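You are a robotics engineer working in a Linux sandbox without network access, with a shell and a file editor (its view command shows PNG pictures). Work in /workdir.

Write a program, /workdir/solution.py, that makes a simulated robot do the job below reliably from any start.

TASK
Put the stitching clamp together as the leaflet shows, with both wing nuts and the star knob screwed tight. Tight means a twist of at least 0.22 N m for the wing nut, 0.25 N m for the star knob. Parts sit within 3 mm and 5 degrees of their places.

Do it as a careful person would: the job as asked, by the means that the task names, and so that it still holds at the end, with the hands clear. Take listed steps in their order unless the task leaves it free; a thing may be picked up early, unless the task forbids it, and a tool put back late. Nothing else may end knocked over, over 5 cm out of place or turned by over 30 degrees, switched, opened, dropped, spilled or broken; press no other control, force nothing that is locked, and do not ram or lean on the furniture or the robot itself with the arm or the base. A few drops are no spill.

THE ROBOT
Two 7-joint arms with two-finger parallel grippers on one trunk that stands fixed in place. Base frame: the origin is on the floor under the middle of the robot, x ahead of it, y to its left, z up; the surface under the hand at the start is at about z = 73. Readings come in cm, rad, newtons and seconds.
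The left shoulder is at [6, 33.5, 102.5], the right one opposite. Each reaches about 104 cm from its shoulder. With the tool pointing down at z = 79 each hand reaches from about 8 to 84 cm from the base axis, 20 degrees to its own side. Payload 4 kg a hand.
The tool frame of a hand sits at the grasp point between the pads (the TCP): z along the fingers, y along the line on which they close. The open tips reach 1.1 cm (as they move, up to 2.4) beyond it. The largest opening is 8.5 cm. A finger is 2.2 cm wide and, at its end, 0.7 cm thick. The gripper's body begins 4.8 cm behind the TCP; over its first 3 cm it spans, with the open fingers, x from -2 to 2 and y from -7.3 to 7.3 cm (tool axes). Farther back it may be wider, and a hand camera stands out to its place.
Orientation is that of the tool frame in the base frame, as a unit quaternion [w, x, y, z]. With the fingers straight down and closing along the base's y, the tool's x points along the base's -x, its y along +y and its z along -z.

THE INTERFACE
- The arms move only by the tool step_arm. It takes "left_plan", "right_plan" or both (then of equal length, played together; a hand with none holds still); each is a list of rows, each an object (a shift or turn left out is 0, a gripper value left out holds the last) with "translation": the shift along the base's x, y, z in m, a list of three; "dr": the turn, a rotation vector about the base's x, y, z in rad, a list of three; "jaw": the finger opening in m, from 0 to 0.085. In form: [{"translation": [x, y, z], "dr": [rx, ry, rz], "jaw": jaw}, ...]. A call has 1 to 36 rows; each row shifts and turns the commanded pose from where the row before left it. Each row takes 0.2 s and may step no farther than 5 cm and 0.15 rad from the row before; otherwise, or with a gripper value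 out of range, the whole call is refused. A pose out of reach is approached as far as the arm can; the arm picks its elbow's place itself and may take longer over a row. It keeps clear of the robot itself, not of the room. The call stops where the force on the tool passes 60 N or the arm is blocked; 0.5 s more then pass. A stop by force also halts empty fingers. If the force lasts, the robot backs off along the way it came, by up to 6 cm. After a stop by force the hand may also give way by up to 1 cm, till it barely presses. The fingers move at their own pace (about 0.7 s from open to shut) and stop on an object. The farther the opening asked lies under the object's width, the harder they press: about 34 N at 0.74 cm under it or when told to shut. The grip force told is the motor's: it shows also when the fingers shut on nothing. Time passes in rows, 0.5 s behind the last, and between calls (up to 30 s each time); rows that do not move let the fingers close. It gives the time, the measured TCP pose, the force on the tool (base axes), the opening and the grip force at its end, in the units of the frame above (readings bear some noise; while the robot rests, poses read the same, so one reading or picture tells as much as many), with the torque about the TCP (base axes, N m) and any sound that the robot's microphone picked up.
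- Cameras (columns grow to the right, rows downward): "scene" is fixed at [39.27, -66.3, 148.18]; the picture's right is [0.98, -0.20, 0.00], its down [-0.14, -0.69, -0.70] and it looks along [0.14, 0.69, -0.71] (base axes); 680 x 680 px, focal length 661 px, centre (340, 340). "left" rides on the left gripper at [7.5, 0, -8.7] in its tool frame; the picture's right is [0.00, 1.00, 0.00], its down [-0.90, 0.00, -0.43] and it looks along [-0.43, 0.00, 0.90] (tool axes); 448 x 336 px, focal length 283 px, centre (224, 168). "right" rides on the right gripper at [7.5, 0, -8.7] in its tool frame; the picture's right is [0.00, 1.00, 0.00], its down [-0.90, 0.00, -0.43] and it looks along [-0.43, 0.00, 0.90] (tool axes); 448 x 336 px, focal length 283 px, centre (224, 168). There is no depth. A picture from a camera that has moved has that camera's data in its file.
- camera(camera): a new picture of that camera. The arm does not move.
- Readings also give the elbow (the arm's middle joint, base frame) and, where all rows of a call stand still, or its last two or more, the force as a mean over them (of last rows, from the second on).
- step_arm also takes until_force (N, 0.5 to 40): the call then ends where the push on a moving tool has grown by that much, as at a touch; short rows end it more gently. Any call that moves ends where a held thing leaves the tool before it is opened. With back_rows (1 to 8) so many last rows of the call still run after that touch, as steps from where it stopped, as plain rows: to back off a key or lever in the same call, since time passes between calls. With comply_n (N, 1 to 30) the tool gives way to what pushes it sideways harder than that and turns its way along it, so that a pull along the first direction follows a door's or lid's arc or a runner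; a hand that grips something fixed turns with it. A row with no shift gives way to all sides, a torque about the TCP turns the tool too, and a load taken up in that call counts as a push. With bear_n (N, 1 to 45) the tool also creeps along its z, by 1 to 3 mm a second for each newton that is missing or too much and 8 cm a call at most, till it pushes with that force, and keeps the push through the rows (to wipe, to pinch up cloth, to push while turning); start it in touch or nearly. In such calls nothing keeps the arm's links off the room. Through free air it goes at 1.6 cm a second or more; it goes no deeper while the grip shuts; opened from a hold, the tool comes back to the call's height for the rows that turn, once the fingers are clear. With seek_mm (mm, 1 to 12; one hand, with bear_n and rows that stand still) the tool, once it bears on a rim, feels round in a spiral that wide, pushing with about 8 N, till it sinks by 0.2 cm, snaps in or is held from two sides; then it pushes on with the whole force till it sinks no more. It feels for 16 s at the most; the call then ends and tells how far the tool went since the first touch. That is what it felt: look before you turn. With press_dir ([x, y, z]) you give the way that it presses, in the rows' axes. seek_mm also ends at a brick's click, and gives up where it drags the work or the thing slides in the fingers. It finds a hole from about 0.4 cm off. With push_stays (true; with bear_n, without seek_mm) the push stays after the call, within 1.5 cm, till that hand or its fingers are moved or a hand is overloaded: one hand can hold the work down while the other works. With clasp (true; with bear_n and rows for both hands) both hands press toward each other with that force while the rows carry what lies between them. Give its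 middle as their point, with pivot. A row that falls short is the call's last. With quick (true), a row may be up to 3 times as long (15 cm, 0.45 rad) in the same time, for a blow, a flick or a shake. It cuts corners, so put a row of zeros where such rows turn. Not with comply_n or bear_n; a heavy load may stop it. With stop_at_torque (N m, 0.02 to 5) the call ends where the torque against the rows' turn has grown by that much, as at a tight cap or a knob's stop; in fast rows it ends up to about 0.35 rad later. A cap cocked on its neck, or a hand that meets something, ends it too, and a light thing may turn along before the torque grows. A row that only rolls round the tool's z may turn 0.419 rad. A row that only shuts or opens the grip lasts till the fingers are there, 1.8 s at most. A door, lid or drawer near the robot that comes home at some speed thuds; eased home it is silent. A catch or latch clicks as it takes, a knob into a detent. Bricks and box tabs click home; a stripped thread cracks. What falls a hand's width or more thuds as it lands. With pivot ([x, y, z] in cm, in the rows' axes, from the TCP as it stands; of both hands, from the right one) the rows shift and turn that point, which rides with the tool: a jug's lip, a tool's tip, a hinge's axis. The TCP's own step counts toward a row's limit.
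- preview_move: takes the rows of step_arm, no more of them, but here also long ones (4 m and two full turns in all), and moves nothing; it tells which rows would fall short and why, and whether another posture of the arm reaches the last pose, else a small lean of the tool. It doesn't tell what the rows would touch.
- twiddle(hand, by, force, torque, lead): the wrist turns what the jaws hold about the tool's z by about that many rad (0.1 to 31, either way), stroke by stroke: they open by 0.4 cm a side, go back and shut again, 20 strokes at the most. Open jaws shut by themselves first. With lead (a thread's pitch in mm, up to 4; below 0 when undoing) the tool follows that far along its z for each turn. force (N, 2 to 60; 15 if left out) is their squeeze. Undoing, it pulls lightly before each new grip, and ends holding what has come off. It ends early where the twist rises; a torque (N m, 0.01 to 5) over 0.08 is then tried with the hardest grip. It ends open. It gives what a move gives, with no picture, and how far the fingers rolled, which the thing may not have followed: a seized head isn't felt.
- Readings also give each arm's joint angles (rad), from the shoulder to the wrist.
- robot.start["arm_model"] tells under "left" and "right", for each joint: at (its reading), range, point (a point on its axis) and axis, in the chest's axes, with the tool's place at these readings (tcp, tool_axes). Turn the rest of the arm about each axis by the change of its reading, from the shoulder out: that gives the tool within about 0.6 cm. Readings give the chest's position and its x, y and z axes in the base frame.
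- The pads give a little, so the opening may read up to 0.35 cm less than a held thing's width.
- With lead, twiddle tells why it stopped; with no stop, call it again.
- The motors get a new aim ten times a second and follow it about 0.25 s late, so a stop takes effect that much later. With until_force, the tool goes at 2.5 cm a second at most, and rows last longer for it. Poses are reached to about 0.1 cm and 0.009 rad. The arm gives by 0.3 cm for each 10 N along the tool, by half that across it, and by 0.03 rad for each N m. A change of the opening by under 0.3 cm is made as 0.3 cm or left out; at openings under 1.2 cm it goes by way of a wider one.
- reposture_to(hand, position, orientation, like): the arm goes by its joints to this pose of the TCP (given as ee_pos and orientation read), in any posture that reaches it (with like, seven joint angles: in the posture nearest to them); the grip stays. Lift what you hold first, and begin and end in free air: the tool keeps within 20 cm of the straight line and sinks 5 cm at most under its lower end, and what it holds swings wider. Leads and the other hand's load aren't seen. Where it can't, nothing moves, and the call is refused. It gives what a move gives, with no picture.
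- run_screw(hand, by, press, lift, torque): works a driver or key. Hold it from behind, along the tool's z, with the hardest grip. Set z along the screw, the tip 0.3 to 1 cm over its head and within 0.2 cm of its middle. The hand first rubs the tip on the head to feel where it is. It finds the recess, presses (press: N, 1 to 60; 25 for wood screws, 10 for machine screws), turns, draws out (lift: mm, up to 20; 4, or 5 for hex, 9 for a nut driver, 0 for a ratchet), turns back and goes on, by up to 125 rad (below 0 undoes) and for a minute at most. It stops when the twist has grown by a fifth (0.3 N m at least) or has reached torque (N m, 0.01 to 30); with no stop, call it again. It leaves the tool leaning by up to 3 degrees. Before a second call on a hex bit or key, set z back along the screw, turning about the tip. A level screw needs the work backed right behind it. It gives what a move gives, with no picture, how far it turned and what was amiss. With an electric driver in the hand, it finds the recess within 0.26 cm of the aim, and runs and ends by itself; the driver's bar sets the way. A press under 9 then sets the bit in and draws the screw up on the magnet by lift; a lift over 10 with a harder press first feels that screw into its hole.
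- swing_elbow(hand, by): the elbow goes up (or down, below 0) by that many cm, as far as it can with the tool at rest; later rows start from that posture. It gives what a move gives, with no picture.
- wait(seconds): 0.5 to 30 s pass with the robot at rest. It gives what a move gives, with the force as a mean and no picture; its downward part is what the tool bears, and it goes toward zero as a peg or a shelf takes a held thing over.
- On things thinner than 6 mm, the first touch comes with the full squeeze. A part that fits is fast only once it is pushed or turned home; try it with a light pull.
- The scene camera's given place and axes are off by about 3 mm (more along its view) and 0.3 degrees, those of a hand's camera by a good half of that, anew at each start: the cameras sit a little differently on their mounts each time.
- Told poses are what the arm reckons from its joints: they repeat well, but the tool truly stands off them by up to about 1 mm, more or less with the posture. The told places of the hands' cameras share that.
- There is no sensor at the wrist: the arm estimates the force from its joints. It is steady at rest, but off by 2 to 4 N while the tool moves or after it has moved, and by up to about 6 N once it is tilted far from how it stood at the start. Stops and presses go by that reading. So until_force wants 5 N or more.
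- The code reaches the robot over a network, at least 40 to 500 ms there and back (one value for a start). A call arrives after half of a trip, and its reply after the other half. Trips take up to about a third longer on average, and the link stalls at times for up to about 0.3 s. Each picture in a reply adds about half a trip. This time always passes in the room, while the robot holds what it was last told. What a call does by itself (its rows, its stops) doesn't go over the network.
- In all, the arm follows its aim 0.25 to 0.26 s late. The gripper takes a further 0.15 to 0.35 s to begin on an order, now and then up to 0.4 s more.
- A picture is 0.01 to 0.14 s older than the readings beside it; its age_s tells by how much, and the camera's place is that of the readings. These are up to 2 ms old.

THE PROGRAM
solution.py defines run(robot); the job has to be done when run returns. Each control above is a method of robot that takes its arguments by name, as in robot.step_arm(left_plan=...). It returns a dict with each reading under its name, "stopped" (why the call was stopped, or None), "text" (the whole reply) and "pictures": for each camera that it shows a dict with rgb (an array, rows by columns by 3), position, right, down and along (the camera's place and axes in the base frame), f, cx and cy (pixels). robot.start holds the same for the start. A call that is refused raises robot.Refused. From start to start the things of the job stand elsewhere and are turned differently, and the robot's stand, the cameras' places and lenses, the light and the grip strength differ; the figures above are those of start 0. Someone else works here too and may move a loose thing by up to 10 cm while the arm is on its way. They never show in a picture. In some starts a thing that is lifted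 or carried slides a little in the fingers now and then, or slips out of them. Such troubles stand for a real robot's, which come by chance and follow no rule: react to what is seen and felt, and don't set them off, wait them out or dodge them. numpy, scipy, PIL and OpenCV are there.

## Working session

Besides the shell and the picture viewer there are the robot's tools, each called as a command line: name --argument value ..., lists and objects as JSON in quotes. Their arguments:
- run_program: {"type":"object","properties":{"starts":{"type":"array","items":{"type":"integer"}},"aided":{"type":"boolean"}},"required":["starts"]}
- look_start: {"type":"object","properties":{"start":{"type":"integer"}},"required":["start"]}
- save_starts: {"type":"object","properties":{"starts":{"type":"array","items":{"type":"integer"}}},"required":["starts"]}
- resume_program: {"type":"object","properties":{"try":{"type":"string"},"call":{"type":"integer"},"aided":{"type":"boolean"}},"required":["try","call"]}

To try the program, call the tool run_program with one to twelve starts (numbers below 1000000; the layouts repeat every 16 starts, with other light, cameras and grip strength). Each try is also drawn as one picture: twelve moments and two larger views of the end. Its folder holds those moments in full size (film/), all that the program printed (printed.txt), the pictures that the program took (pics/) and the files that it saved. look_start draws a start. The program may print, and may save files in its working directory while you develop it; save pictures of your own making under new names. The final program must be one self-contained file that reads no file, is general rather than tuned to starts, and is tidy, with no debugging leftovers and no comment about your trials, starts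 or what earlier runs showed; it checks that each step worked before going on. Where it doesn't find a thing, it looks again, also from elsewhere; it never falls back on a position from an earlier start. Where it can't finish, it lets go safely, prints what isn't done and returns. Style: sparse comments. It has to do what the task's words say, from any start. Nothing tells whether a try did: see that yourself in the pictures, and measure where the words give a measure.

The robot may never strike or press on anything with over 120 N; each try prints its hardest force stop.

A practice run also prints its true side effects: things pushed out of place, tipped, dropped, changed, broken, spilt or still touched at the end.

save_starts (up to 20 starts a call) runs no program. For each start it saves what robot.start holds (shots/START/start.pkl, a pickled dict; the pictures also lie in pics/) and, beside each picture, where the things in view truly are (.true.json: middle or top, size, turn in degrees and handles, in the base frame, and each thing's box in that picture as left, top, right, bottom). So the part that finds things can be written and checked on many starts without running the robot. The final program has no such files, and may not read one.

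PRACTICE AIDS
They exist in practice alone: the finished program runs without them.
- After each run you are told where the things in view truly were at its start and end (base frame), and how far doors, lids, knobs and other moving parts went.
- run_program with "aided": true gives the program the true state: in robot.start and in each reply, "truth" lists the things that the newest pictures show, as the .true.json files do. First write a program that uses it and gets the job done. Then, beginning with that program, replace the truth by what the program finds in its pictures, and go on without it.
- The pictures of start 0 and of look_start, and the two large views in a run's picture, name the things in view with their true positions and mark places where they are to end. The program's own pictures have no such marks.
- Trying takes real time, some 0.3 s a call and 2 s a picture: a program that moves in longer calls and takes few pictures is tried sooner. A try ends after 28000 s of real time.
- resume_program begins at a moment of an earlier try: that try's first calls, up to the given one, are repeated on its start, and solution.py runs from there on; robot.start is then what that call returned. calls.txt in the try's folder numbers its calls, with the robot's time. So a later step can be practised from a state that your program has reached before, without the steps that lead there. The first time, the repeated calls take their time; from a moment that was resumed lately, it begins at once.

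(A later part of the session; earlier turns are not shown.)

```bash
cd /workdir && ls -la . dev dev/src runs runs/005_start2 && cat dev/build.sh && wc -l dev/src/*.py dev/*.py
```

```text
.:
total 68
drwxr-xr-x  8 agent agent  4096 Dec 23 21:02 .
drwxr-xr-x 22 root  root   4096 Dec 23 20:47 ..
drwxr-xr-x  3 agent agent  4096 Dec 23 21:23 dev
-rw-r--r--  1 agent agent   619 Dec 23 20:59 mont.py
drwxr-xr-x  2 agent agent  4096 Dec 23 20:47 pics
drwxr-xr-x  6 agent agent  4096 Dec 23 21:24 runs
-rw-r--r--  1 agent agent   347 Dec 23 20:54 sheet.py
drwxr-xr-x 18 agent agent  4096 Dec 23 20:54 shots
-rw-r--r--  1 agent agent 27416 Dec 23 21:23 solution.py
drwxr-xr-x  3 agent agent  4096 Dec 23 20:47 start0
drwxr-xr-x  2 agent agent  4096 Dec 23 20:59 v

dev:
total 80
drwxr-xr-x 3 agent agent 4096 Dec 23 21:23 .
drwxr-xr-x 8 agent agent 4096 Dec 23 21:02 ..
-rw-r--r-- 1 agent agent 1887 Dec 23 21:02 base0.py
-rwxr-xr-x 1 agent agent   85 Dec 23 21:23 build.sh
-rw-r--r-- 1 agent agent 1673 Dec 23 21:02 e2.py
-rw-r--r-- 1 agent agent 2070 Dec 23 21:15 e3.py
-rw-r--r-- 1 agent agent 4861 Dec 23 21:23 e4.py
-rw-r--r-- 1 agent agent  196 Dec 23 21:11 mount_left.pkl
-rw-r--r-- 1 agent agent  196 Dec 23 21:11 mount_right.pkl
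-rw-r--r-- 1 agent agent 4669 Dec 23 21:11 off1.py
-rw-r--r-- 1 agent agent 2502 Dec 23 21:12 off2.py
-rw-r--r-- 1 agent agent 2757 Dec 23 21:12 off3.py
-rw-r--r-- 1 agent agent 1765 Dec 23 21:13 off4.py
-rw-r--r-- 1 agent agent  285 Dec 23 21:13 off5.py
-rw-r--r-- 1 agent agent 1720 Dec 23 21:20 off6.py
-rw-r--r-- 1 agent agent 2931 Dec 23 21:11 off_fit.py
drwxr-xr-x 2 agent agent 4096 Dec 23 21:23 src
-rw-r--r-- 1 agent agent 1680 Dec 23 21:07 util.py

dev/src:
total 44
drwxr-xr-x 2 agent agent 4096 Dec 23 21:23 .
drwxr-xr-x 3 agent agent 4096 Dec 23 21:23 ..
-rw-r--r-- 1 agent agent 1253 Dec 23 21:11 a_geom.py
-rw-r--r-- 1 agent agent 4150 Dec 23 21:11 b_shape.py
-rw-r--r-- 1 agent agent 4061 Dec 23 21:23 c_parts.py
-rw-r--r-- 1 agent agent 7760 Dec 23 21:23 d_vision.py
-rw-r--r-- 1 agent agent 1204 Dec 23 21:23 dev_log.py
-rw-r--r-- 1 agent agent 4127 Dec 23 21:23 e_hand.py

runs:
total 24
drwxr-xr-x 6 agent agent 4096 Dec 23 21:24 .
drwxr-xr-x 8 agent agent 4096 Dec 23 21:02 ..
drwxr-xr-x 4 agent agent 4096 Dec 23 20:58 002_start2
drwxr-xr-x 4 agent agent 4096 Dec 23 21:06 003_start2
drwxr-xr-x 4 agent agent 4096 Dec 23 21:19 004_start2
drwxr-xr-x 4 agent agent 4096 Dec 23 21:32 005_start2

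runs/005_start2:
total 31108
drwxr-xr-x 4 agent agent     4096 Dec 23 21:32 .
drwxr-xr-x 6 agent agent     4096 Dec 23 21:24 ..
-rw-r--r-- 1 agent agent     3503 Jan  1  1970 calls.txt
drwxr-xr-x 2 agent agent     4096 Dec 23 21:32 film
-rw-r--r-- 1 agent agent  1005148 Jan  1  1970 film.png
-rw-r--r-- 1 agent agent    20337 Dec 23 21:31 log.txt
drwxr-xr-x 2 agent agent     4096 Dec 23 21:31 pics
-rw-r--r-- 1 agent agent        0 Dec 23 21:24 printed.txt
-rw-r--r-- 1 agent agent    27416 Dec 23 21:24 solution.py
-rw-r--r-- 1 agent agent 30770388 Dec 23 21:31 views.pkl
#!/bin/bash
cd /workdir/dev; cat src/[a-z]_*.py src/dev_log.py "$@" > ../solution.py
   63 dev/src/a_geom.py
  100 dev/src/b_shape.py
   92 dev/src/c_parts.py
  146 dev/src/d_vision.py
   23 dev/src/dev_log.py
   84 dev/src/e_hand.py
   36 dev/base0.py
   38 dev/e2.py
   39 dev/e3.py
   74 dev/e4.py
   72 dev/off1.py
   42 dev/off2.py
   44 dev/off3.py
   26 dev/off4.py
    4 dev/off5.py
   23 dev/off6.py
   53 dev/off_fit.py
   29 dev/util.py
  988 total
```

```bash
cd /workdir/dev/src && cat a_geom.py b_shape.py c_parts.py
```

```text
"""Assembles the stitching clamp. Lengths are in cm, angles in rad, poses are 4 x 4 matrices."""
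import itertools
import math

import cv2
import numpy as np
from scipy.spatial import ConvexHull
from scipy.spatial.transform import Rotation

X, Y, Z = np.eye(3)
DOWN = np.diag([-1.0, 1.0, -1.0])


# ---------------------------------------------------------------- poses

def turn(vector):
    return cv2.Rodrigues(np.asarray(vector, float))[0]


def turn_of(R):
    return Rotation.from_matrix(R).as_rotvec()


def pose(p=(0, 0, 0), R=np.eye(3)):
    T = np.eye(4)
    T[:3, :3], T[:3, 3] = R, p
    return T


def flat_pose(x, y, z, yaw):
    return pose((x, y, z), turn(Z * yaw))


def inverse(T):
    return pose(-T[:3, :3].T @ T[:3, 3], T[:3, :3].T)


def carry(T, points):
    return np.asarray(points, float) @ T[:3, :3].T + T[:3, 3]


def shifted(T, by):
    return pose(T[:3, 3] + by, T[:3, :3])


def yaw_of(T):
    return math.atan2(T[1, 0], T[0, 0])


def tilt_of(T):
    return math.acos(np.clip(T[2, 2], -1, 1))


def wrapped(angle, period=2 * math.pi):
    return (angle + period / 2) % period - period / 2


def unit(v):
    return v / (np.linalg.norm(v, axis=-1, keepdims=True) + 1e-12)


def norm(v):
    return float(np.linalg.norm(v))


# ---------------------------------------------------------------- shapes

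def circle(r, n=24, x=0.0, y=0.0):
    a = np.arange(n) * 2 * math.pi / n
    return np.stack([x + r * np.cos(a), y + r * np.sin(a)], 1)


def rounded(length, width, r):
    a = np.linspace(0, math.pi / 2, 5)
    corner = np.stack([length / 2 - r + r * np.cos(a), width / 2 - r + r * np.sin(a)], 1)
    return np.vstack([corner, corner[::-1] * [-1, 1], -corner, corner[::-1] * [1, -1]])


def at_height(outline, z):
    return np.column_stack([outline, np.full(len(outline), z)])


def box_corners(x0, x1, y0, y1, z0, z1):
    return np.array(list(itertools.product((x0, x1), (y0, y1), (z0, z1))), float)


def half_spaces(points):
    return np.unique(ConvexHull(points).equations.round(5), axis=0)


def hidden_by(solids, points, eye, shrink=0.04):
    """Which points have a convex solid between them and the eye."""
    hidden = np.zeros(len(points), bool)
    for planes in solids:
        here = points @ planes[:, :3].T + planes[:, 3] + shrink
        there = planes[:, :3] @ eye + planes[:, 3] + shrink
        t = here / (here - there + 1e-12)
        enter = np.where(here > 0, np.where(there < 0, t, 2), 0).max(1)
        leave = np.where((here <= 0) & (there > 0), t, 1).min(1)
        hidden |= enter < leave
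    return hidden


class Shape:
    """Samples along a part's edges, each with its tangent and the normals of its two faces."""

    def __init__(self, step):
        self.step, self.rows, self.solids, self.corners = step, [], [], []

    def edge(self, a, b, n1, n2, weight=1.0, crease=None):
        length = norm(b - a)
        n = max(1, round(length / self.step))
        sharp = n1 @ n2 < 0.7 if crease is None else crease
        for t in (np.arange(n) + 0.5) / n:
            self.rows.append([*(a + t * (b - a)), *unit(b - a), *n1, *n2, sharp, weight * length / n / self.step])

    def loft(self, low, high, rims=(1.0, 1.0), sides=1.0, solid=True):
        axis = unit(high.mean(0) - low.mean(0))
        low2, high2 = np.roll(low, -1, 0), np.roll(high, -1, 0)
        if np.cross(low - low.mean(0), low2 - low.mean(0)).sum(0) @ axis < 0:
            return self.loft(low[::-1], high[::-1], rims, sides, solid)
        normals = unit(np.cross(low2 - low, high - low))
        for i, n in enumerate(normals):
            for a, b, other, weight in ((low[i], high[i], normals[i - 1], sides), (low[i], low2[i], -axis, rims[0]),
                                        (high[i], high2[i], axis, rims[1])):
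                if weight:
                    self.edge(a, b, n, other, weight)
        self.corners.append(np.vstack([low, high]))
        if solid:
            self.solids.append(half_spaces(self.corners[-1]))
        return self

    def prism(self, outline, z0, z1, **how):
        return self.loft(at_height(outline, z0), at_height(outline, z1), **how)

    def slab(self, profile, thickness, **how):
        faces = [np.insert(np.array(profile, float), 1, y, axis=1) for y in (-thickness / 2, thickness / 2)]
        return self.loft(*faces, **how)

    def ring(self, outline, z, facing=1, weight=1.0):
        points = at_height(outline, z)
        for a, b in zip(points, np.roll(points, -1, 0)):
            self.edge(a, b, Z * facing, Z * facing, weight, crease=True)
        return self

    def blocks(self, *corner_sets):
        self.solids += [half_spaces(np.array(c, float)) for c in corner_sets]
        return self

    def done(self):
        rows = np.array(self.rows, float)
        self.points, self.tangents, self.n1, self.n2 = (rows[:, i:i + 3] for i in (0, 3, 6, 9))
        self.sharp, self.weights = rows[:, 12] > 0, rows[:, 13]
        corners = np.vstack(self.corners)
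        self.hull = corners[ConvexHull(corners).vertices]
        self.middle = (corners.min(0) + corners.max(0)) / 2
        return self

    def visible(self, eye):
        ray = eye - self.points
        front1, front2 = (ray * self.n1).sum(1) > 0, (ray * self.n2).sum(1) > 0
        index = np.flatnonzero(np.where(self.sharp, front1 | front2, front1 != front2))
        return index[~hidden_by(self.solids, self.points[index], eye)]


# ---------------------------------------------------------------- the parts, each with z up from the face it rests on

BOLTS = (-10.75, -4.25, 4.75)
BOLT_TOP = 8.17
PINS_X, PINS_TOP = 15.0, 3.35
BOARD_THICKNESS = 1.5


def across(profile, half_width):
    return [(x, y, z) for x, z in profile for y in (-half_width, half_width)]


def bolted_jaw():
    s = Shape(0.4)
    tip = [(10.25, 1.76), (12.25, 0), (17.25, 2.0), (17.25, 2.98), (12.75, 2.98)]
    s.slab([(-17.25, 0), *tip[1:], tip[0], (-17.25, 1.76)], 5.0, solid=False)
    s.blocks(box_corners(-17.25, 12.25, -2.5, 2.5, 0, 1.76), across(tip, 2.5))
    s.step = 0.15
    for x in BOLTS:
        s.prism(circle(0.395, 24, x), 5.7, BOLT_TOP - 0.12, rims=(0, 0))
        s.ring(circle(0.31, 12, x), BOLT_TOP)
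    return s.done()


def drilled_jaw():
    s = Shape(0.4)
    tip = [(8.5, 0), (11.1, -1.22), (15.5, -1.22), (15.5, -0.2), (10.5, 1.78)]
    s.slab([(-15.5, 0), *tip, (-15.5, 1.78)], 5.0, solid=False)
    s.blocks(box_corners(-15.5, 10.5, -2.5, 2.5, 0, 1.78), across(tip, 2.5), box_corners(11.1, 15.4, -2.5, 2.5, -1.62, -1.22))
    s.step = 0.1
    for x in BOLTS:
        s.ring(circle(0.44, 16, x - 1.75), 1.78)
    return s.done()


def plate(length, width, thickness, corner, hole, hole_x):
    s = Shape(0.25).prism(rounded(length, width, corner), 0, thickness, rims=(0.5, 1))
    s.step = 0.1
    for x in (-hole_x, hole_x):
        s.ring(circle(hole, 16, x), thickness).ring(circle(hole, 16, x), 0, -1)
    return s.done()


def washer():
    s = Shape(0.15).prism(circle(1.195, 36), 0, 0.2, rims=(0.3, 1))
    return s.ring(circle(0.445, 16), 0.2).ring(circle(0.445, 16), 0, -1).done()


def wing_nut():
    s = Shape(0.12).prism(circle(0.77), 0, 1.0, rims=(0.3, 1), sides=0.4)
    s.ring(circle(0.43, 16), 1.0).ring(circle(0.43, 16), 0, -1)
    wing = np.array([(0.7, 0.27), (1.83, 0.97), (1.88, 1.4), (1.86, 1.78), (1.62, 2.0), (1.08, 2.0), (0.68, 1.0)])
    for side in (-1, 1):
        s.slab(wing * [side, 1], 0.31, rims=(0.7, 0.7), sides=0.7)
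    return s.done()


def star_knob():
    a = np.arange(60) * math.pi / 30
    s = Shape(0.15).prism(circle(1, 60) * (1.9 + 0.3 * np.cos(6 * a))[:, None], 1.35, 2.38, solid=False)
    lobes = np.array([(2.2, 0), (2.0, 0.42), (1.35, 0.75), (-1.35, 0.75), (-2.0, 0.42)])
    lobes = np.vstack([at_height(np.vstack([lobes, -lobes]), z) for z in (1.35, 2.38)])
    s.blocks(*(lobes @ turn(Z * k * math.pi / 3) for k in range(3)))
    return s.prism(circle(0.8), 0, 1.35, rims=(0.5, 0), sides=0.5).done()


def spring():
    s = Shape(0.12).prism(circle(0.67), 0.06, 3.34, rims=(0.7, 1), sides=0.7)
    return s.ring(circle(0.5, 16), 3.34, weight=0.7).ring(circle(0.5, 16), 0.06, -1, 0.7).done()


SHAPES = {"bolted jaw": bolted_jaw(), "drilled jaw": drilled_jaw(), "jaw pad": plate(5, 4.3, 0.4, 0.48, 0.3, 1.3),
          "spacer": plate(12.5, 5, 3, 0.35, 0.45, 3.25), "shim": plate(12.5, 5, 0.4, 0.38, 0.45, 3.25),
          "spring": spring(), "washer": washer(), "wing nut": wing_nut(), "star knob": star_knob()}


# ---------------------------------------------------------------- the gripper, in its tool frame

def finger_reach(opening):
    return float(np.interp(opening, (0, 1, 2.4, 4, 5, 6, 7, 8.5), (2.45, 2.44, 2.38, 2.23, 2.08, 1.88, 1.63, 1.09)))


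def gripper_boxes(opening):
    """Rows of x0, x1, y0, y1, z0, z1: the two pads first, then the rest of the fingers, the body and the cameras."""
    tip, half = finger_reach(opening), opening / 2
    finger = [(-1.1, 1.1, half, half + 0.72, tip - 3.8, tip), (-1.0, 1.0, half, half + 1.3, tip - 4.4, tip - 0.6),
              (-1.6, 1.6, half, half + 3.3, tip - 6.5, tip - 4.2), (-2.0, 2.0, half, 6.4 + 0.13 * opening, -9.6, tip - 6.2)]
    boxes = [b for x0, x1, y0, y1, z0, z1 in finger for b in ((x0, x1, y0, y1, z0, z1), (x0, x1, -y1, -y0, z0, z1))]
    return np.array(boxes + [(-2, 2, -4.2, 4.2, -10, -4.8), (-4, 4, -4, 4, -34, -9.8), (-5.7, -3, -2.5, 2.5, -12.5, -8.1),
                             (6.5, 10.1, -1.8, 1.8, -12.5, -8.1), (3, 8.2, -5, 5, -19, -12.5)])
```

```bash
cd /workdir/dev/src && cat d_vision.py e_hand.py dev_log.py ../e4.py
```

```text
# ---------------------------------------------------------------- fitting shapes to pictures

def told_camera(picture):
    axes = np.stack([picture["right"], picture["down"], picture["along"]], 1)
    return pose(picture["position"], Rotation.from_matrix(axes).as_matrix())


def moved_solids(solids, T):
    out = []
    for planes in solids:
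        normals = planes[:, :3] @ T[:3, :3].T
        out.append(np.column_stack([normals, planes[:, 3] - normals @ T[:3, 3]]))
    return out


def box_solid(box):
    return np.column_stack([np.repeat(np.eye(3), 2, 0) * np.tile([-1, 1], 3)[:, None], np.array(box) * np.tile([1, -1], 3)])


class View:
    """A picture with its camera's pose and, for a hand's camera, the tool pose and the fingers that block it."""

    def __init__(self, picture, hand=None):
        self.rgb, self.f = np.asarray(picture["rgb"])[..., :3], picture["f"]
        self.centre = np.array([picture["cx"], picture["cy"]]) - 0.5
        self.size = np.array(self.rgb.shape[1::-1])
        self.hand, self.camera, self.fingers = hand, told_camera(picture), []
        if hand:
            self.tool, self.opening = self.camera @ inverse(hand.told_mount), hand.opening
            boxes = gripper_boxes(self.opening)[:9] + [-0.2, 0.2, -0.2, 0.2, 0, 0.2]
            self.fingers = moved_solids([box_solid(b) for b in boxes], self.tool)
            self.remount()
        smooth = 20 * np.sqrt(cv2.GaussianBlur(self.rgb.astype(np.float32), (0, 0), 0.7) + 20)
        self.gx, self.gy = cv2.Scharr(smooth, -1, 1, 0) / 32, cv2.Scharr(smooth, -1, 0, 1) / 32
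        self.grain = float(np.median(np.linalg.norm(self.gx[::3, ::3], axis=2)))

    def remount(self):
        self.camera = self.tool @ self.hand.mount

    def project(self, points):
        q = (np.asarray(points, float) - self.camera[:3, 3]) @ self.camera[:3, :3]
        return q[..., :2] / np.maximum(q[..., 2:], 1e-3) * self.f + self.centre

    def rays(self, pixels):
        q = (np.asarray(pixels, float) - self.centre) / self.f
        return unit(np.concatenate([q, np.ones_like(q[..., :1])], -1) @ self.camera[:3, :3].T)

    def holds(self, pixels, margin=4):
        return ((pixels > margin) & (pixels < self.size - 1 - margin)).all(-1)

    def nearest_edges(self, pixels, normals, reach):
        """For each pixel: how far along its normal the likeliest edge lies, and how strong that is."""
        steps = np.arange(-reach - 0.5, reach + 0.6, 0.5)
        sideways, slope = normals[:, ::-1] * [1, -1], 0
        for k in (-1, 0, 1):
            at = (pixels[:, None] + steps[:, None] * normals[:, None] + k * sideways[:, None]).astype(np.float32)
            gx, gy = (cv2.remap(g, at, None, cv2.INTER_CUBIC) for g in (self.gx, self.gy))
            slope = slope + gx * normals[:, None, :1] + gy * normals[:, None, 1:]
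        strength = np.linalg.norm(slope, axis=2) / 3
        inner = strength[:, 1:-1]
        peak = (inner >= strength[:, :-2]) & (inner > strength[:, 2:])
        merit = peak * np.sqrt(inner) * np.exp(-0.5 * (steps[1:-1] / reach) ** 2)
        i, j = np.arange(len(pixels)), merit.argmax(1) + 1
        a, b, c = strength[i, j - 1], strength[i, j], strength[i, j + 1]
        return steps[j] + 0.25 * np.clip((a - c) / (a - 2 * b + c - 1e-9), -1, 1), b * (merit.max(1) > 0)

    def outline(self, shape, T, blockers=()):
        """The shape's edge samples that this view shows: places, pixels, pixel normals and weights."""
        eye = self.camera[:3, 3]
        index = shape.visible(carry(inverse(T), eye))
        points = carry(T, shape.points[index])
        pixels = self.project(points)
        along = self.project(points + 0.01 * shape.tangents[index] @ T[:3, :3].T) - pixels
        seen = self.holds(pixels) & ~hidden_by([*self.fingers, *blockers], points, eye)
        foreshortening = np.linalg.norm(along, axis=1) * np.linalg.norm(points - eye, axis=1) / (0.01 * self.f)
        weights = shape.weights[index] * np.minimum(foreshortening, 1)
        return points[seen], pixels[seen], unit(along[seen])[:, ::-1] * [1, -1], weights[seen]

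    def match(self, shape, T, reach, blockers=()):
        """Outline points, the pixels that a cm's shift moves each, their offsets to edges, weights and clarity."""
        points, pixels, normals, weights = self.outline(shape, T, blockers)
        if not len(points):
            return np.zeros((0, 3)), np.zeros((0, 3)), np.zeros(0), np.zeros(0), np.zeros(0)
        offsets, strength = self.nearest_edges(pixels, normals, reach)
        depth = (points - self.camera[:3, 3]) @ self.camera[:3, 2]
        gain = np.column_stack([normals * self.f, -(normals * (pixels - self.centre)).sum(1)]) / depth[:, None]
        clarity = np.clip((strength - 2 * self.grain) / (4 + 3 * self.grain), 0, 1)
        return points, gain @ self.camera[:3, :3].T, offsets, weights, clarity


def robust_step(J, offsets, weights, so_far, reach):
    """A Gauss-Newton step in units of the prior's spread."""
    step = np.zeros(J.shape[1])
    for _ in range(5):
        w = weights / (1 + ((offsets - J @ step) / (0.3 * reach)) ** 2) / (0.5 * reach) ** 2
        step = np.linalg.solve((J.T * w) @ J + np.eye(len(step)), (J.T * w) @ offsets - so_far)
    return step


def nudged(T, about, change):
    R = turn(change[3:])
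    return pose(about + R @ (T[:3, 3] - about) + change[:3], R @ T[:3, :3])


def agreement(shape, T, views, blockers=()):
    """The share of the visible outline that lies on an edge, and how much of the outline is visible."""
    _, _, offsets, weights, clarity = map(np.concatenate, zip(*(v.match(shape, T, 1.5, blockers) for v in views)))
    return float((weights * clarity * np.exp(-0.5 * (offsets / 0.9) ** 2)).sum() / (weights.sum() + 3)), float(weights.sum())


def fit(shape, T, views, spread, reaches=(6, 4, 2.5, 1.5), blockers=(), axes=np.eye(3)):
    """Moves the shape onto the pictures' edges. spread: how far it may shift and turn along the given axes."""
    scale = np.kron(np.eye(2), axes) * spread
    so_far = np.zeros(6)
    for reach in reaches:
        points, gain, offsets, weights, clarity = map(np.concatenate, zip(*(v.match(shape, T, reach, blockers) for v in views)))
        middle = carry(T, shape.middle)
        J = np.hstack([gain, np.cross(points - middle, gain)]) @ scale
        step = robust_step(J, offsets, weights * clarity, so_far, reach)
        so_far += step
        T = nudged(T, middle, scale @ step)
    return T, agreement(shape, T, views, blockers)[0]


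def calibrate(hand, views, bodies):
    """Refines the camera's place on the hand together with the poses of the (shape, pose) bodies it saw."""
    spread = np.array([0.12, 0.12, 0.12, 0.003, 0.003, 0.003] + [0.5, 0.5, 0.5, 0.004, 0.004, 0.03] * len(bodies))
    so_far, poses = np.zeros(len(spread)), [T for _, T in bodies]
    for reach in (5, 3, 2, 1.5, 1.5):
        rows = []
        for view, (k, (shape, _)) in itertools.product(views, enumerate(bodies)):
            points, gain, offsets, weights, clarity = view.match(shape, poses[k], reach)
            J, R = np.zeros((len(points), len(spread))), view.camera[:3, :3]
            J[:, :6] = -np.hstack([gain @ R, np.cross(points - view.camera[:3, 3], gain) @ R])
            J[:, 6 * k + 6:6 * k + 12] = np.hstack([gain, np.cross(points - poses[k][:3, 3], gain)])
            rows.append((J * spread, offsets, weights * clarity))
        step = robust_step(*map(np.concatenate, zip(*rows)), so_far, reach)
        so_far += step
        change = (step * spread).reshape(-1, 6)
        hand.mount = hand.mount @ pose(change[0, :3], turn(change[0, 3:]))
        poses = [nudged(T, T[:3, 3], c) for T, c in zip(poses, change[1:])]
        for view in views:
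            view.remount()
    return poses


# ---------------------------------------------------------------- the hands

class Hand:
    def __init__(self, robot, name):
        self.robot, self.name, self.side = robot, name, 1 if name == "left" else -1
        self.read(robot.start)
        self.aim = self.tool
        self.told_mount = inverse(self.tool) @ told_camera(robot.start["pictures"][name])
        self.mount = self.told_mount
        self.shoulder = np.array(robot.start["arm_model"][name]["point"][1]) + robot.start["chest position"]

    def read(self, reply):
        w, x, y, z = reply[self.name + "_orientation"]
        self.tool = pose(reply[self.name + "_ee_pos"], Rotation.from_quat([x, y, z, w]).as_matrix())
        self.opening, self.squeeze = reply[self.name + "_width"], reply[self.name + "_finger_force"]
        self.force, self.torque = np.array(reply[self.name + "_force"]), np.array(reply[self.name + "_wrist_torque"])
        self.joints = np.array(reply[self.name + "_joint angles"])
        self.stopped = reply["stopped"]
        self.reply = reply  #DEV

    def look(self):
        view = View(self.robot.camera(camera=self.name)["pictures"][self.name], self)
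        keep(view)  #DEV
        return view

    def heading(self, T):
        """The tool's lean and its yaw, the latter counted within the range that the wrist can roll through."""
        lean = np.cross(-Z, T[:3, 2])
        lean = unit(lean) * math.atan2(norm(lean), -T[2, 2])
        out = T[:3, 3] - self.shoulder
        middle = math.atan2(out[1], out[0]) + self.side * 2.75
        return lean, middle + wrapped(yaw_of(turn(-lean) @ T[:3, :3] @ DOWN) - middle), middle

    def rows_to(self, goal, pace=4.5, start=None):
        """Rows along a straight line; a long roll is made first, by itself."""
        start = self.aim if start is None else start
        (lean0, yaw0, _), (lean1, yaw1, _) = self.heading(start), self.heading(goal)
        shift, rows = goal[:3, 3] - start[:3, 3], []
        n = max(1, math.ceil(norm(shift) / pace), math.ceil(norm(lean1 - lean0) / 0.12))
        spare = math.sqrt(max(0.14 ** 2 - (norm(lean1 - lean0) / n) ** 2, 0)) * n * 0.8
        if abs(yaw1 - yaw0) > spare:
            roll = yaw1 - yaw0 - math.copysign(spare, yaw1 - yaw0)
            count = math.ceil(abs(roll) / 0.41)
            rows += [(np.zeros(3), -start[:3, 2] * roll / count)] * count
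            yaw0 += roll
        steps = [turn(lean0 + (lean1 - lean0) * t) @ turn(Z * (yaw0 + (yaw1 - yaw0) * t)) for t in np.linspace(0, 1, n + 1)]
        return rows + [(shift / n, turn_of(b @ a.T)) for a, b in zip(steps, steps[1:])]

    def play(self, rows, **options):
        """Plays rows of (shift, turn[, opening]). True if all of them ran through."""
        for first in range(0, len(rows), 36):
            plan = []
            for shift, spin, *opening in rows[first:first + 36]:
                plan.append({"translation": [float(v) / 100 for v in shift], "dr": [float(v) for v in spin]})
                if opening:
                    plan[-1]["jaw"] = float(np.clip(opening[0], 0, 8.5)) / 100
                self.aim = pose(self.aim[:3, 3] + shift, turn(spin) @ self.aim[:3, :3])
            self.read(self.robot.step_arm(**{self.name + "_plan": plan}, **options))
            log_move(self, plan, options)  #DEV
            astray = norm(self.aim[:3, 3] - self.tool[:3, 3]) > 0.35 or norm(turn_of(self.aim[:3, :3] @ self.tool[:3, :3].T)) > 0.03
            if self.stopped or astray:
                self.aim = self.tool
                return False
        return True

    def move(self, *goals, pace=4.5, opening=None, rest=0, **options):
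        rows, start = [], self.aim
        for goal in goals:
            rows += self.rows_to(goal, pace, start)
            start = goal
        if opening is not None:
            rows[0] = (*rows[0], opening)
        return self.play(rows + [STILL] * rest, **options)

    def shift(self, by, **how):
        return self.move(shifted(self.aim, by), **how)

    def grip(self, opening, rest=1):
        return self.play([(*STILL, opening)] + [STILL] * rest)


STILL = (np.zeros(3), np.zeros(3))


import pickle, time
np.set_printoptions(precision=3, suppress=True, linewidth=220)
LOG = open("log.txt", "w")
KEPT = []
T0 = time.time()
def log(*a):
    print(*a, file=LOG, flush=True)
def P(T):
    return f"[{T[0,3]:.2f} {T[1,3]:.2f} {T[2,3]:.2f} y{math.degrees(yaw_of(T)):.1f} t{math.degrees(tilt_of(T)):.1f}]"
def log_move(h, plan, options):
    r = h.reply
    extra = {k: v for k, v in r.items() if not k.startswith(("left", "right", "chest")) and k not in ("text", "pictures", "truth", "clock", "stopped")}
    log(f"    {r['clock']:.1f} {h.name[0]} n{len(plan)} {h.tool[:3,3].round(2)} e{(h.tool[:3,3]-h.aim[:3,3]).round(2)} q7 {h.joints[6]:.2f} w{h.opening} {h.squeeze} F{h.force.round(1)} Tz{h.torque[2]}", options or "", (h.stopped or "")[:110], extra or "")
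def keep(view):
    h = view.hand
    KEPT.append(dict(rgb=view.rgb, f=view.f, hand=h.name if h else None, camera=view.camera, tool=getattr(view, "tool", None), opening=getattr(view, "opening", None),
                     told_mount=h.told_mount if h else None, mount=h.mount if h else None))
    with open("views.pkl", "ab") as f:
        pickle.dump(KEPT[-1], f)
    view.number = len(KEPT) - 1
    log(f"    view {len(KEPT)-1}")

TRUE={'bolted clamp jaw':'bolted jaw','drilled clamp jaw':'drilled jaw','jaw pad':'jaw pad','spacer block':'spacer','leather shim':'shim','clamp spring':'spring','clamp washer':'washer','wing nut':'wing nut','star knob':'star knob'}
def truth(reply):
    out={}
    for t in reply['truth']:
        if t['name'] in TRUE:
            k=TRUE[t['name']]; z=t['foot_top_z'][0]+(1.65 if k=='drilled jaw' else 0)
            out.setdefault(k,[]).append(flat_pose(*t['centre'][:2],z,math.radians(t['yaw'])))
    return out
def down(p,yaw): return pose(p,turn(Z*yaw)@DOWN)
FLAT=[.3,.3,.3,.01,.01,.1]
def run(robot):
    H={n:Hand(robot,n) for n in('left','right')}; L,R=H['left'],H['right']
    T=truth(robot.start); base=T['bolted jaw'][0]; dj=T['drilled jaw'][0]
    def park(h): h.move(down([h.aim[0,3],h.aim[1,3],max(h.aim[2,3],95)],h.heading(h.aim)[1]),down([28,h.side*52,98],h.side*1.57))
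    park(R)
    def calib(h):
        vs=[]
        for yaw in(1.0,2.6,4.2):
            c=(base[:3,3]+dj[:3,3])/2+[0,h.side*5,0]
            Tt=down([c[0],c[1],92],h.side*yaw); Tt=shifted(Tt,Tt[:3,0]*2)
            h.move(Tt,rest=3); vs.append(h.look())
        ps=calibrate(h,vs,[(SHAPES['bolted jaw'],base),(SHAPES['drilled jaw'],dj)])
        log('calib',h.name,(inverse(h.told_mount)@h.mount)[:3,3],turn_of((inverse(h.told_mount)@h.mount)[:3,:3]),h.mount[:3,3],[P(p) for p in ps])
    def pick(h,kind,Tp,gyaw,width,tipz,gx=0,hover=2.5):
        sh=SHAPES[kind]; top=sh.hull[:,2].max()
        G=pose([gx,0,tipz+finger_reach(width)],turn(Z*gyaw)@DOWN)
        g=Tp@G; hi=pose([g[0,3],g[1,3],88],g[:3,:3]); op=min(8.5,width+2.0)
        h.move(shifted(hi,hi[:3,1]*5+hi[:3,0]*2),opening=op,rest=3); a=h.look()
        h.move(hi,shifted(g,Z*(top-tipz+hover)),rest=3); b=h.look()
        Tp,s=fit(sh,Tp,[a,b],FLAT); log('found',kind,P(Tp),s)
        Tp=flat_pose(*Tp[:3,3],yaw_of(Tp))
        g=Tp@G
        h.move(shifted(g,Z*(top-tipz+.5))); h.move(g,pace=1,rest=1,until_force=10)
        h.grip(0,2); held=inverse(h.tool)@Tp; held[1,3]=0
        log('held expected',P(held),h.opening)
        h.move(shifted(h.aim,Z*1),pace=.5)
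        h.move(pose([*h.aim[:2,3],h.aim[2,3]-Tp[2,3]+base[2,3]+BOLT_TOP+1.5+(1.7 if kind=='drilled jaw' else 0)],h.aim[:3,:3]),rest=2)
        return in_hand(h,kind,held,h.look())
    def in_hand(h,kind,held,v):
        Th,s=fit(SHAPES[kind],v.tool@held,[v],[.2,.1,.3,.02,.05,.03],axes=v.tool[:3,:3]); log('  free z',P(inverse(v.tool)@Th),s)
        Th,s=fit(SHAPES[kind],v.tool@held,[v],[.2,.1,.005,.005,.005,.03],axes=v.tool[:3,:3]); held=inverse(v.tool)@Th; log('  held',P(held),s); return held
    placed=[]
    def place(h,kind,held,seat,entry,side=6,release=True):
        nonlocal base
        g=base@seat@inverse(held); hi=pose([g[0,3],g[1,3],h.aim[2,3]],g[:3,:3])
        h.move(shifted(hi,base[:3,1]*-side*np.sign(base[0,1])+Z*2+hi[:3,0]*1.5),rest=3); v=h.look()
        held=in_hand(h,kind,held,v)
        bl=moved_solids(SHAPES[kind].solids,v.tool@held)+[s for k,S in placed for s in moved_solids(SHAPES[k].solids,base@S)]
        base,s=fit(SHAPES['bolted jaw'],base,[v],[.3,.3,.1,.002,.002,.02],blockers=bl); log('base',P(base),s)
        base=flat_pose(*base[:3,3],yaw_of(base))
        g=base@seat@inverse(held); up=entry-seat[2,3]
        h.move(pose([g[0,3],g[1,3],h.aim[2,3]],g[:3,:3]),shifted(g,Z*(up+.6)),rest=2); h.look()
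        log('seat z',g[2,3],'entry z',g[2,3]+up)
        if not release: return g
        h.move(shifted(g,-Z*.3),pace=.5,until_force=12); log('left to go',h.tool[2,3]-g[2,3]); h.look()
        h.grip(h.opening+1.5); h.move(shifted(h.aim,Z*(up+4)),rest=2); v=h.look()
        Tq,s=fit(SHAPES[kind],base@seat,[v],[.2,.2,.2,.03,.03,.05]); log('PLACED',kind,P(inverse(base@seat)@Tq),s)
        placed.append((kind,seat))
    calib(L)
    hp=math.pi/2
    # yaws: part yaw is -90 deg
    held=pick(L,'jaw pad',T['jaw pad'][0],hp*2,4.3,0.0); place(L,'jaw pad',held,flat_pose(15,0,2.98,hp),PINS_TOP)
    held=pick(L,'spacer',T['spacer'][0],0,5,1.0); place(L,'spacer',held,flat_pose(-7.5,0,1.76,math.pi),BOLT_TOP)
    held=pick(L,'shim',T['shim'][0],math.pi,5,-0.2); place(L,'shim',held,flat_pose(-7.5,0,4.76,0),BOLT_TOP)
    park(L); calib(R)
    sp=flat_pose(*T['spring'][0][:3,3],-hp)
    held=pick(R,'spring',sp,0,1.35,1.4); place(R,'spring',held,flat_pose(4.75,0,1.76,0),BOLT_TOP)
    held=pick(R,'drilled jaw',dj,0,5,0.1,gx=-1); place(R,'drilled jaw',held,flat_pose(1.75,0,5.16,0),BOLT_TOP)
    for i in range(3):
        held=pick(R,'washer',T['washer'][i],0,2.4,-0.15); place(R,'washer',held,flat_pose(BOLTS[i],0,6.94,0),BOLT_TOP)
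    held=pick(R,'wing nut',T['wing nut'][0],0,1.5,0.25); g=place(R,'wing nut',held,flat_pose(BOLTS[1],0,7.14,0),BOLT_TOP,release=False)
    R.move(shifted(g,-Z*.3),pace=.2,until_force=6); R.look(); log('left to go',R.tool[2,3]-g[2,3])
    log('real',time.time()-T0)
```

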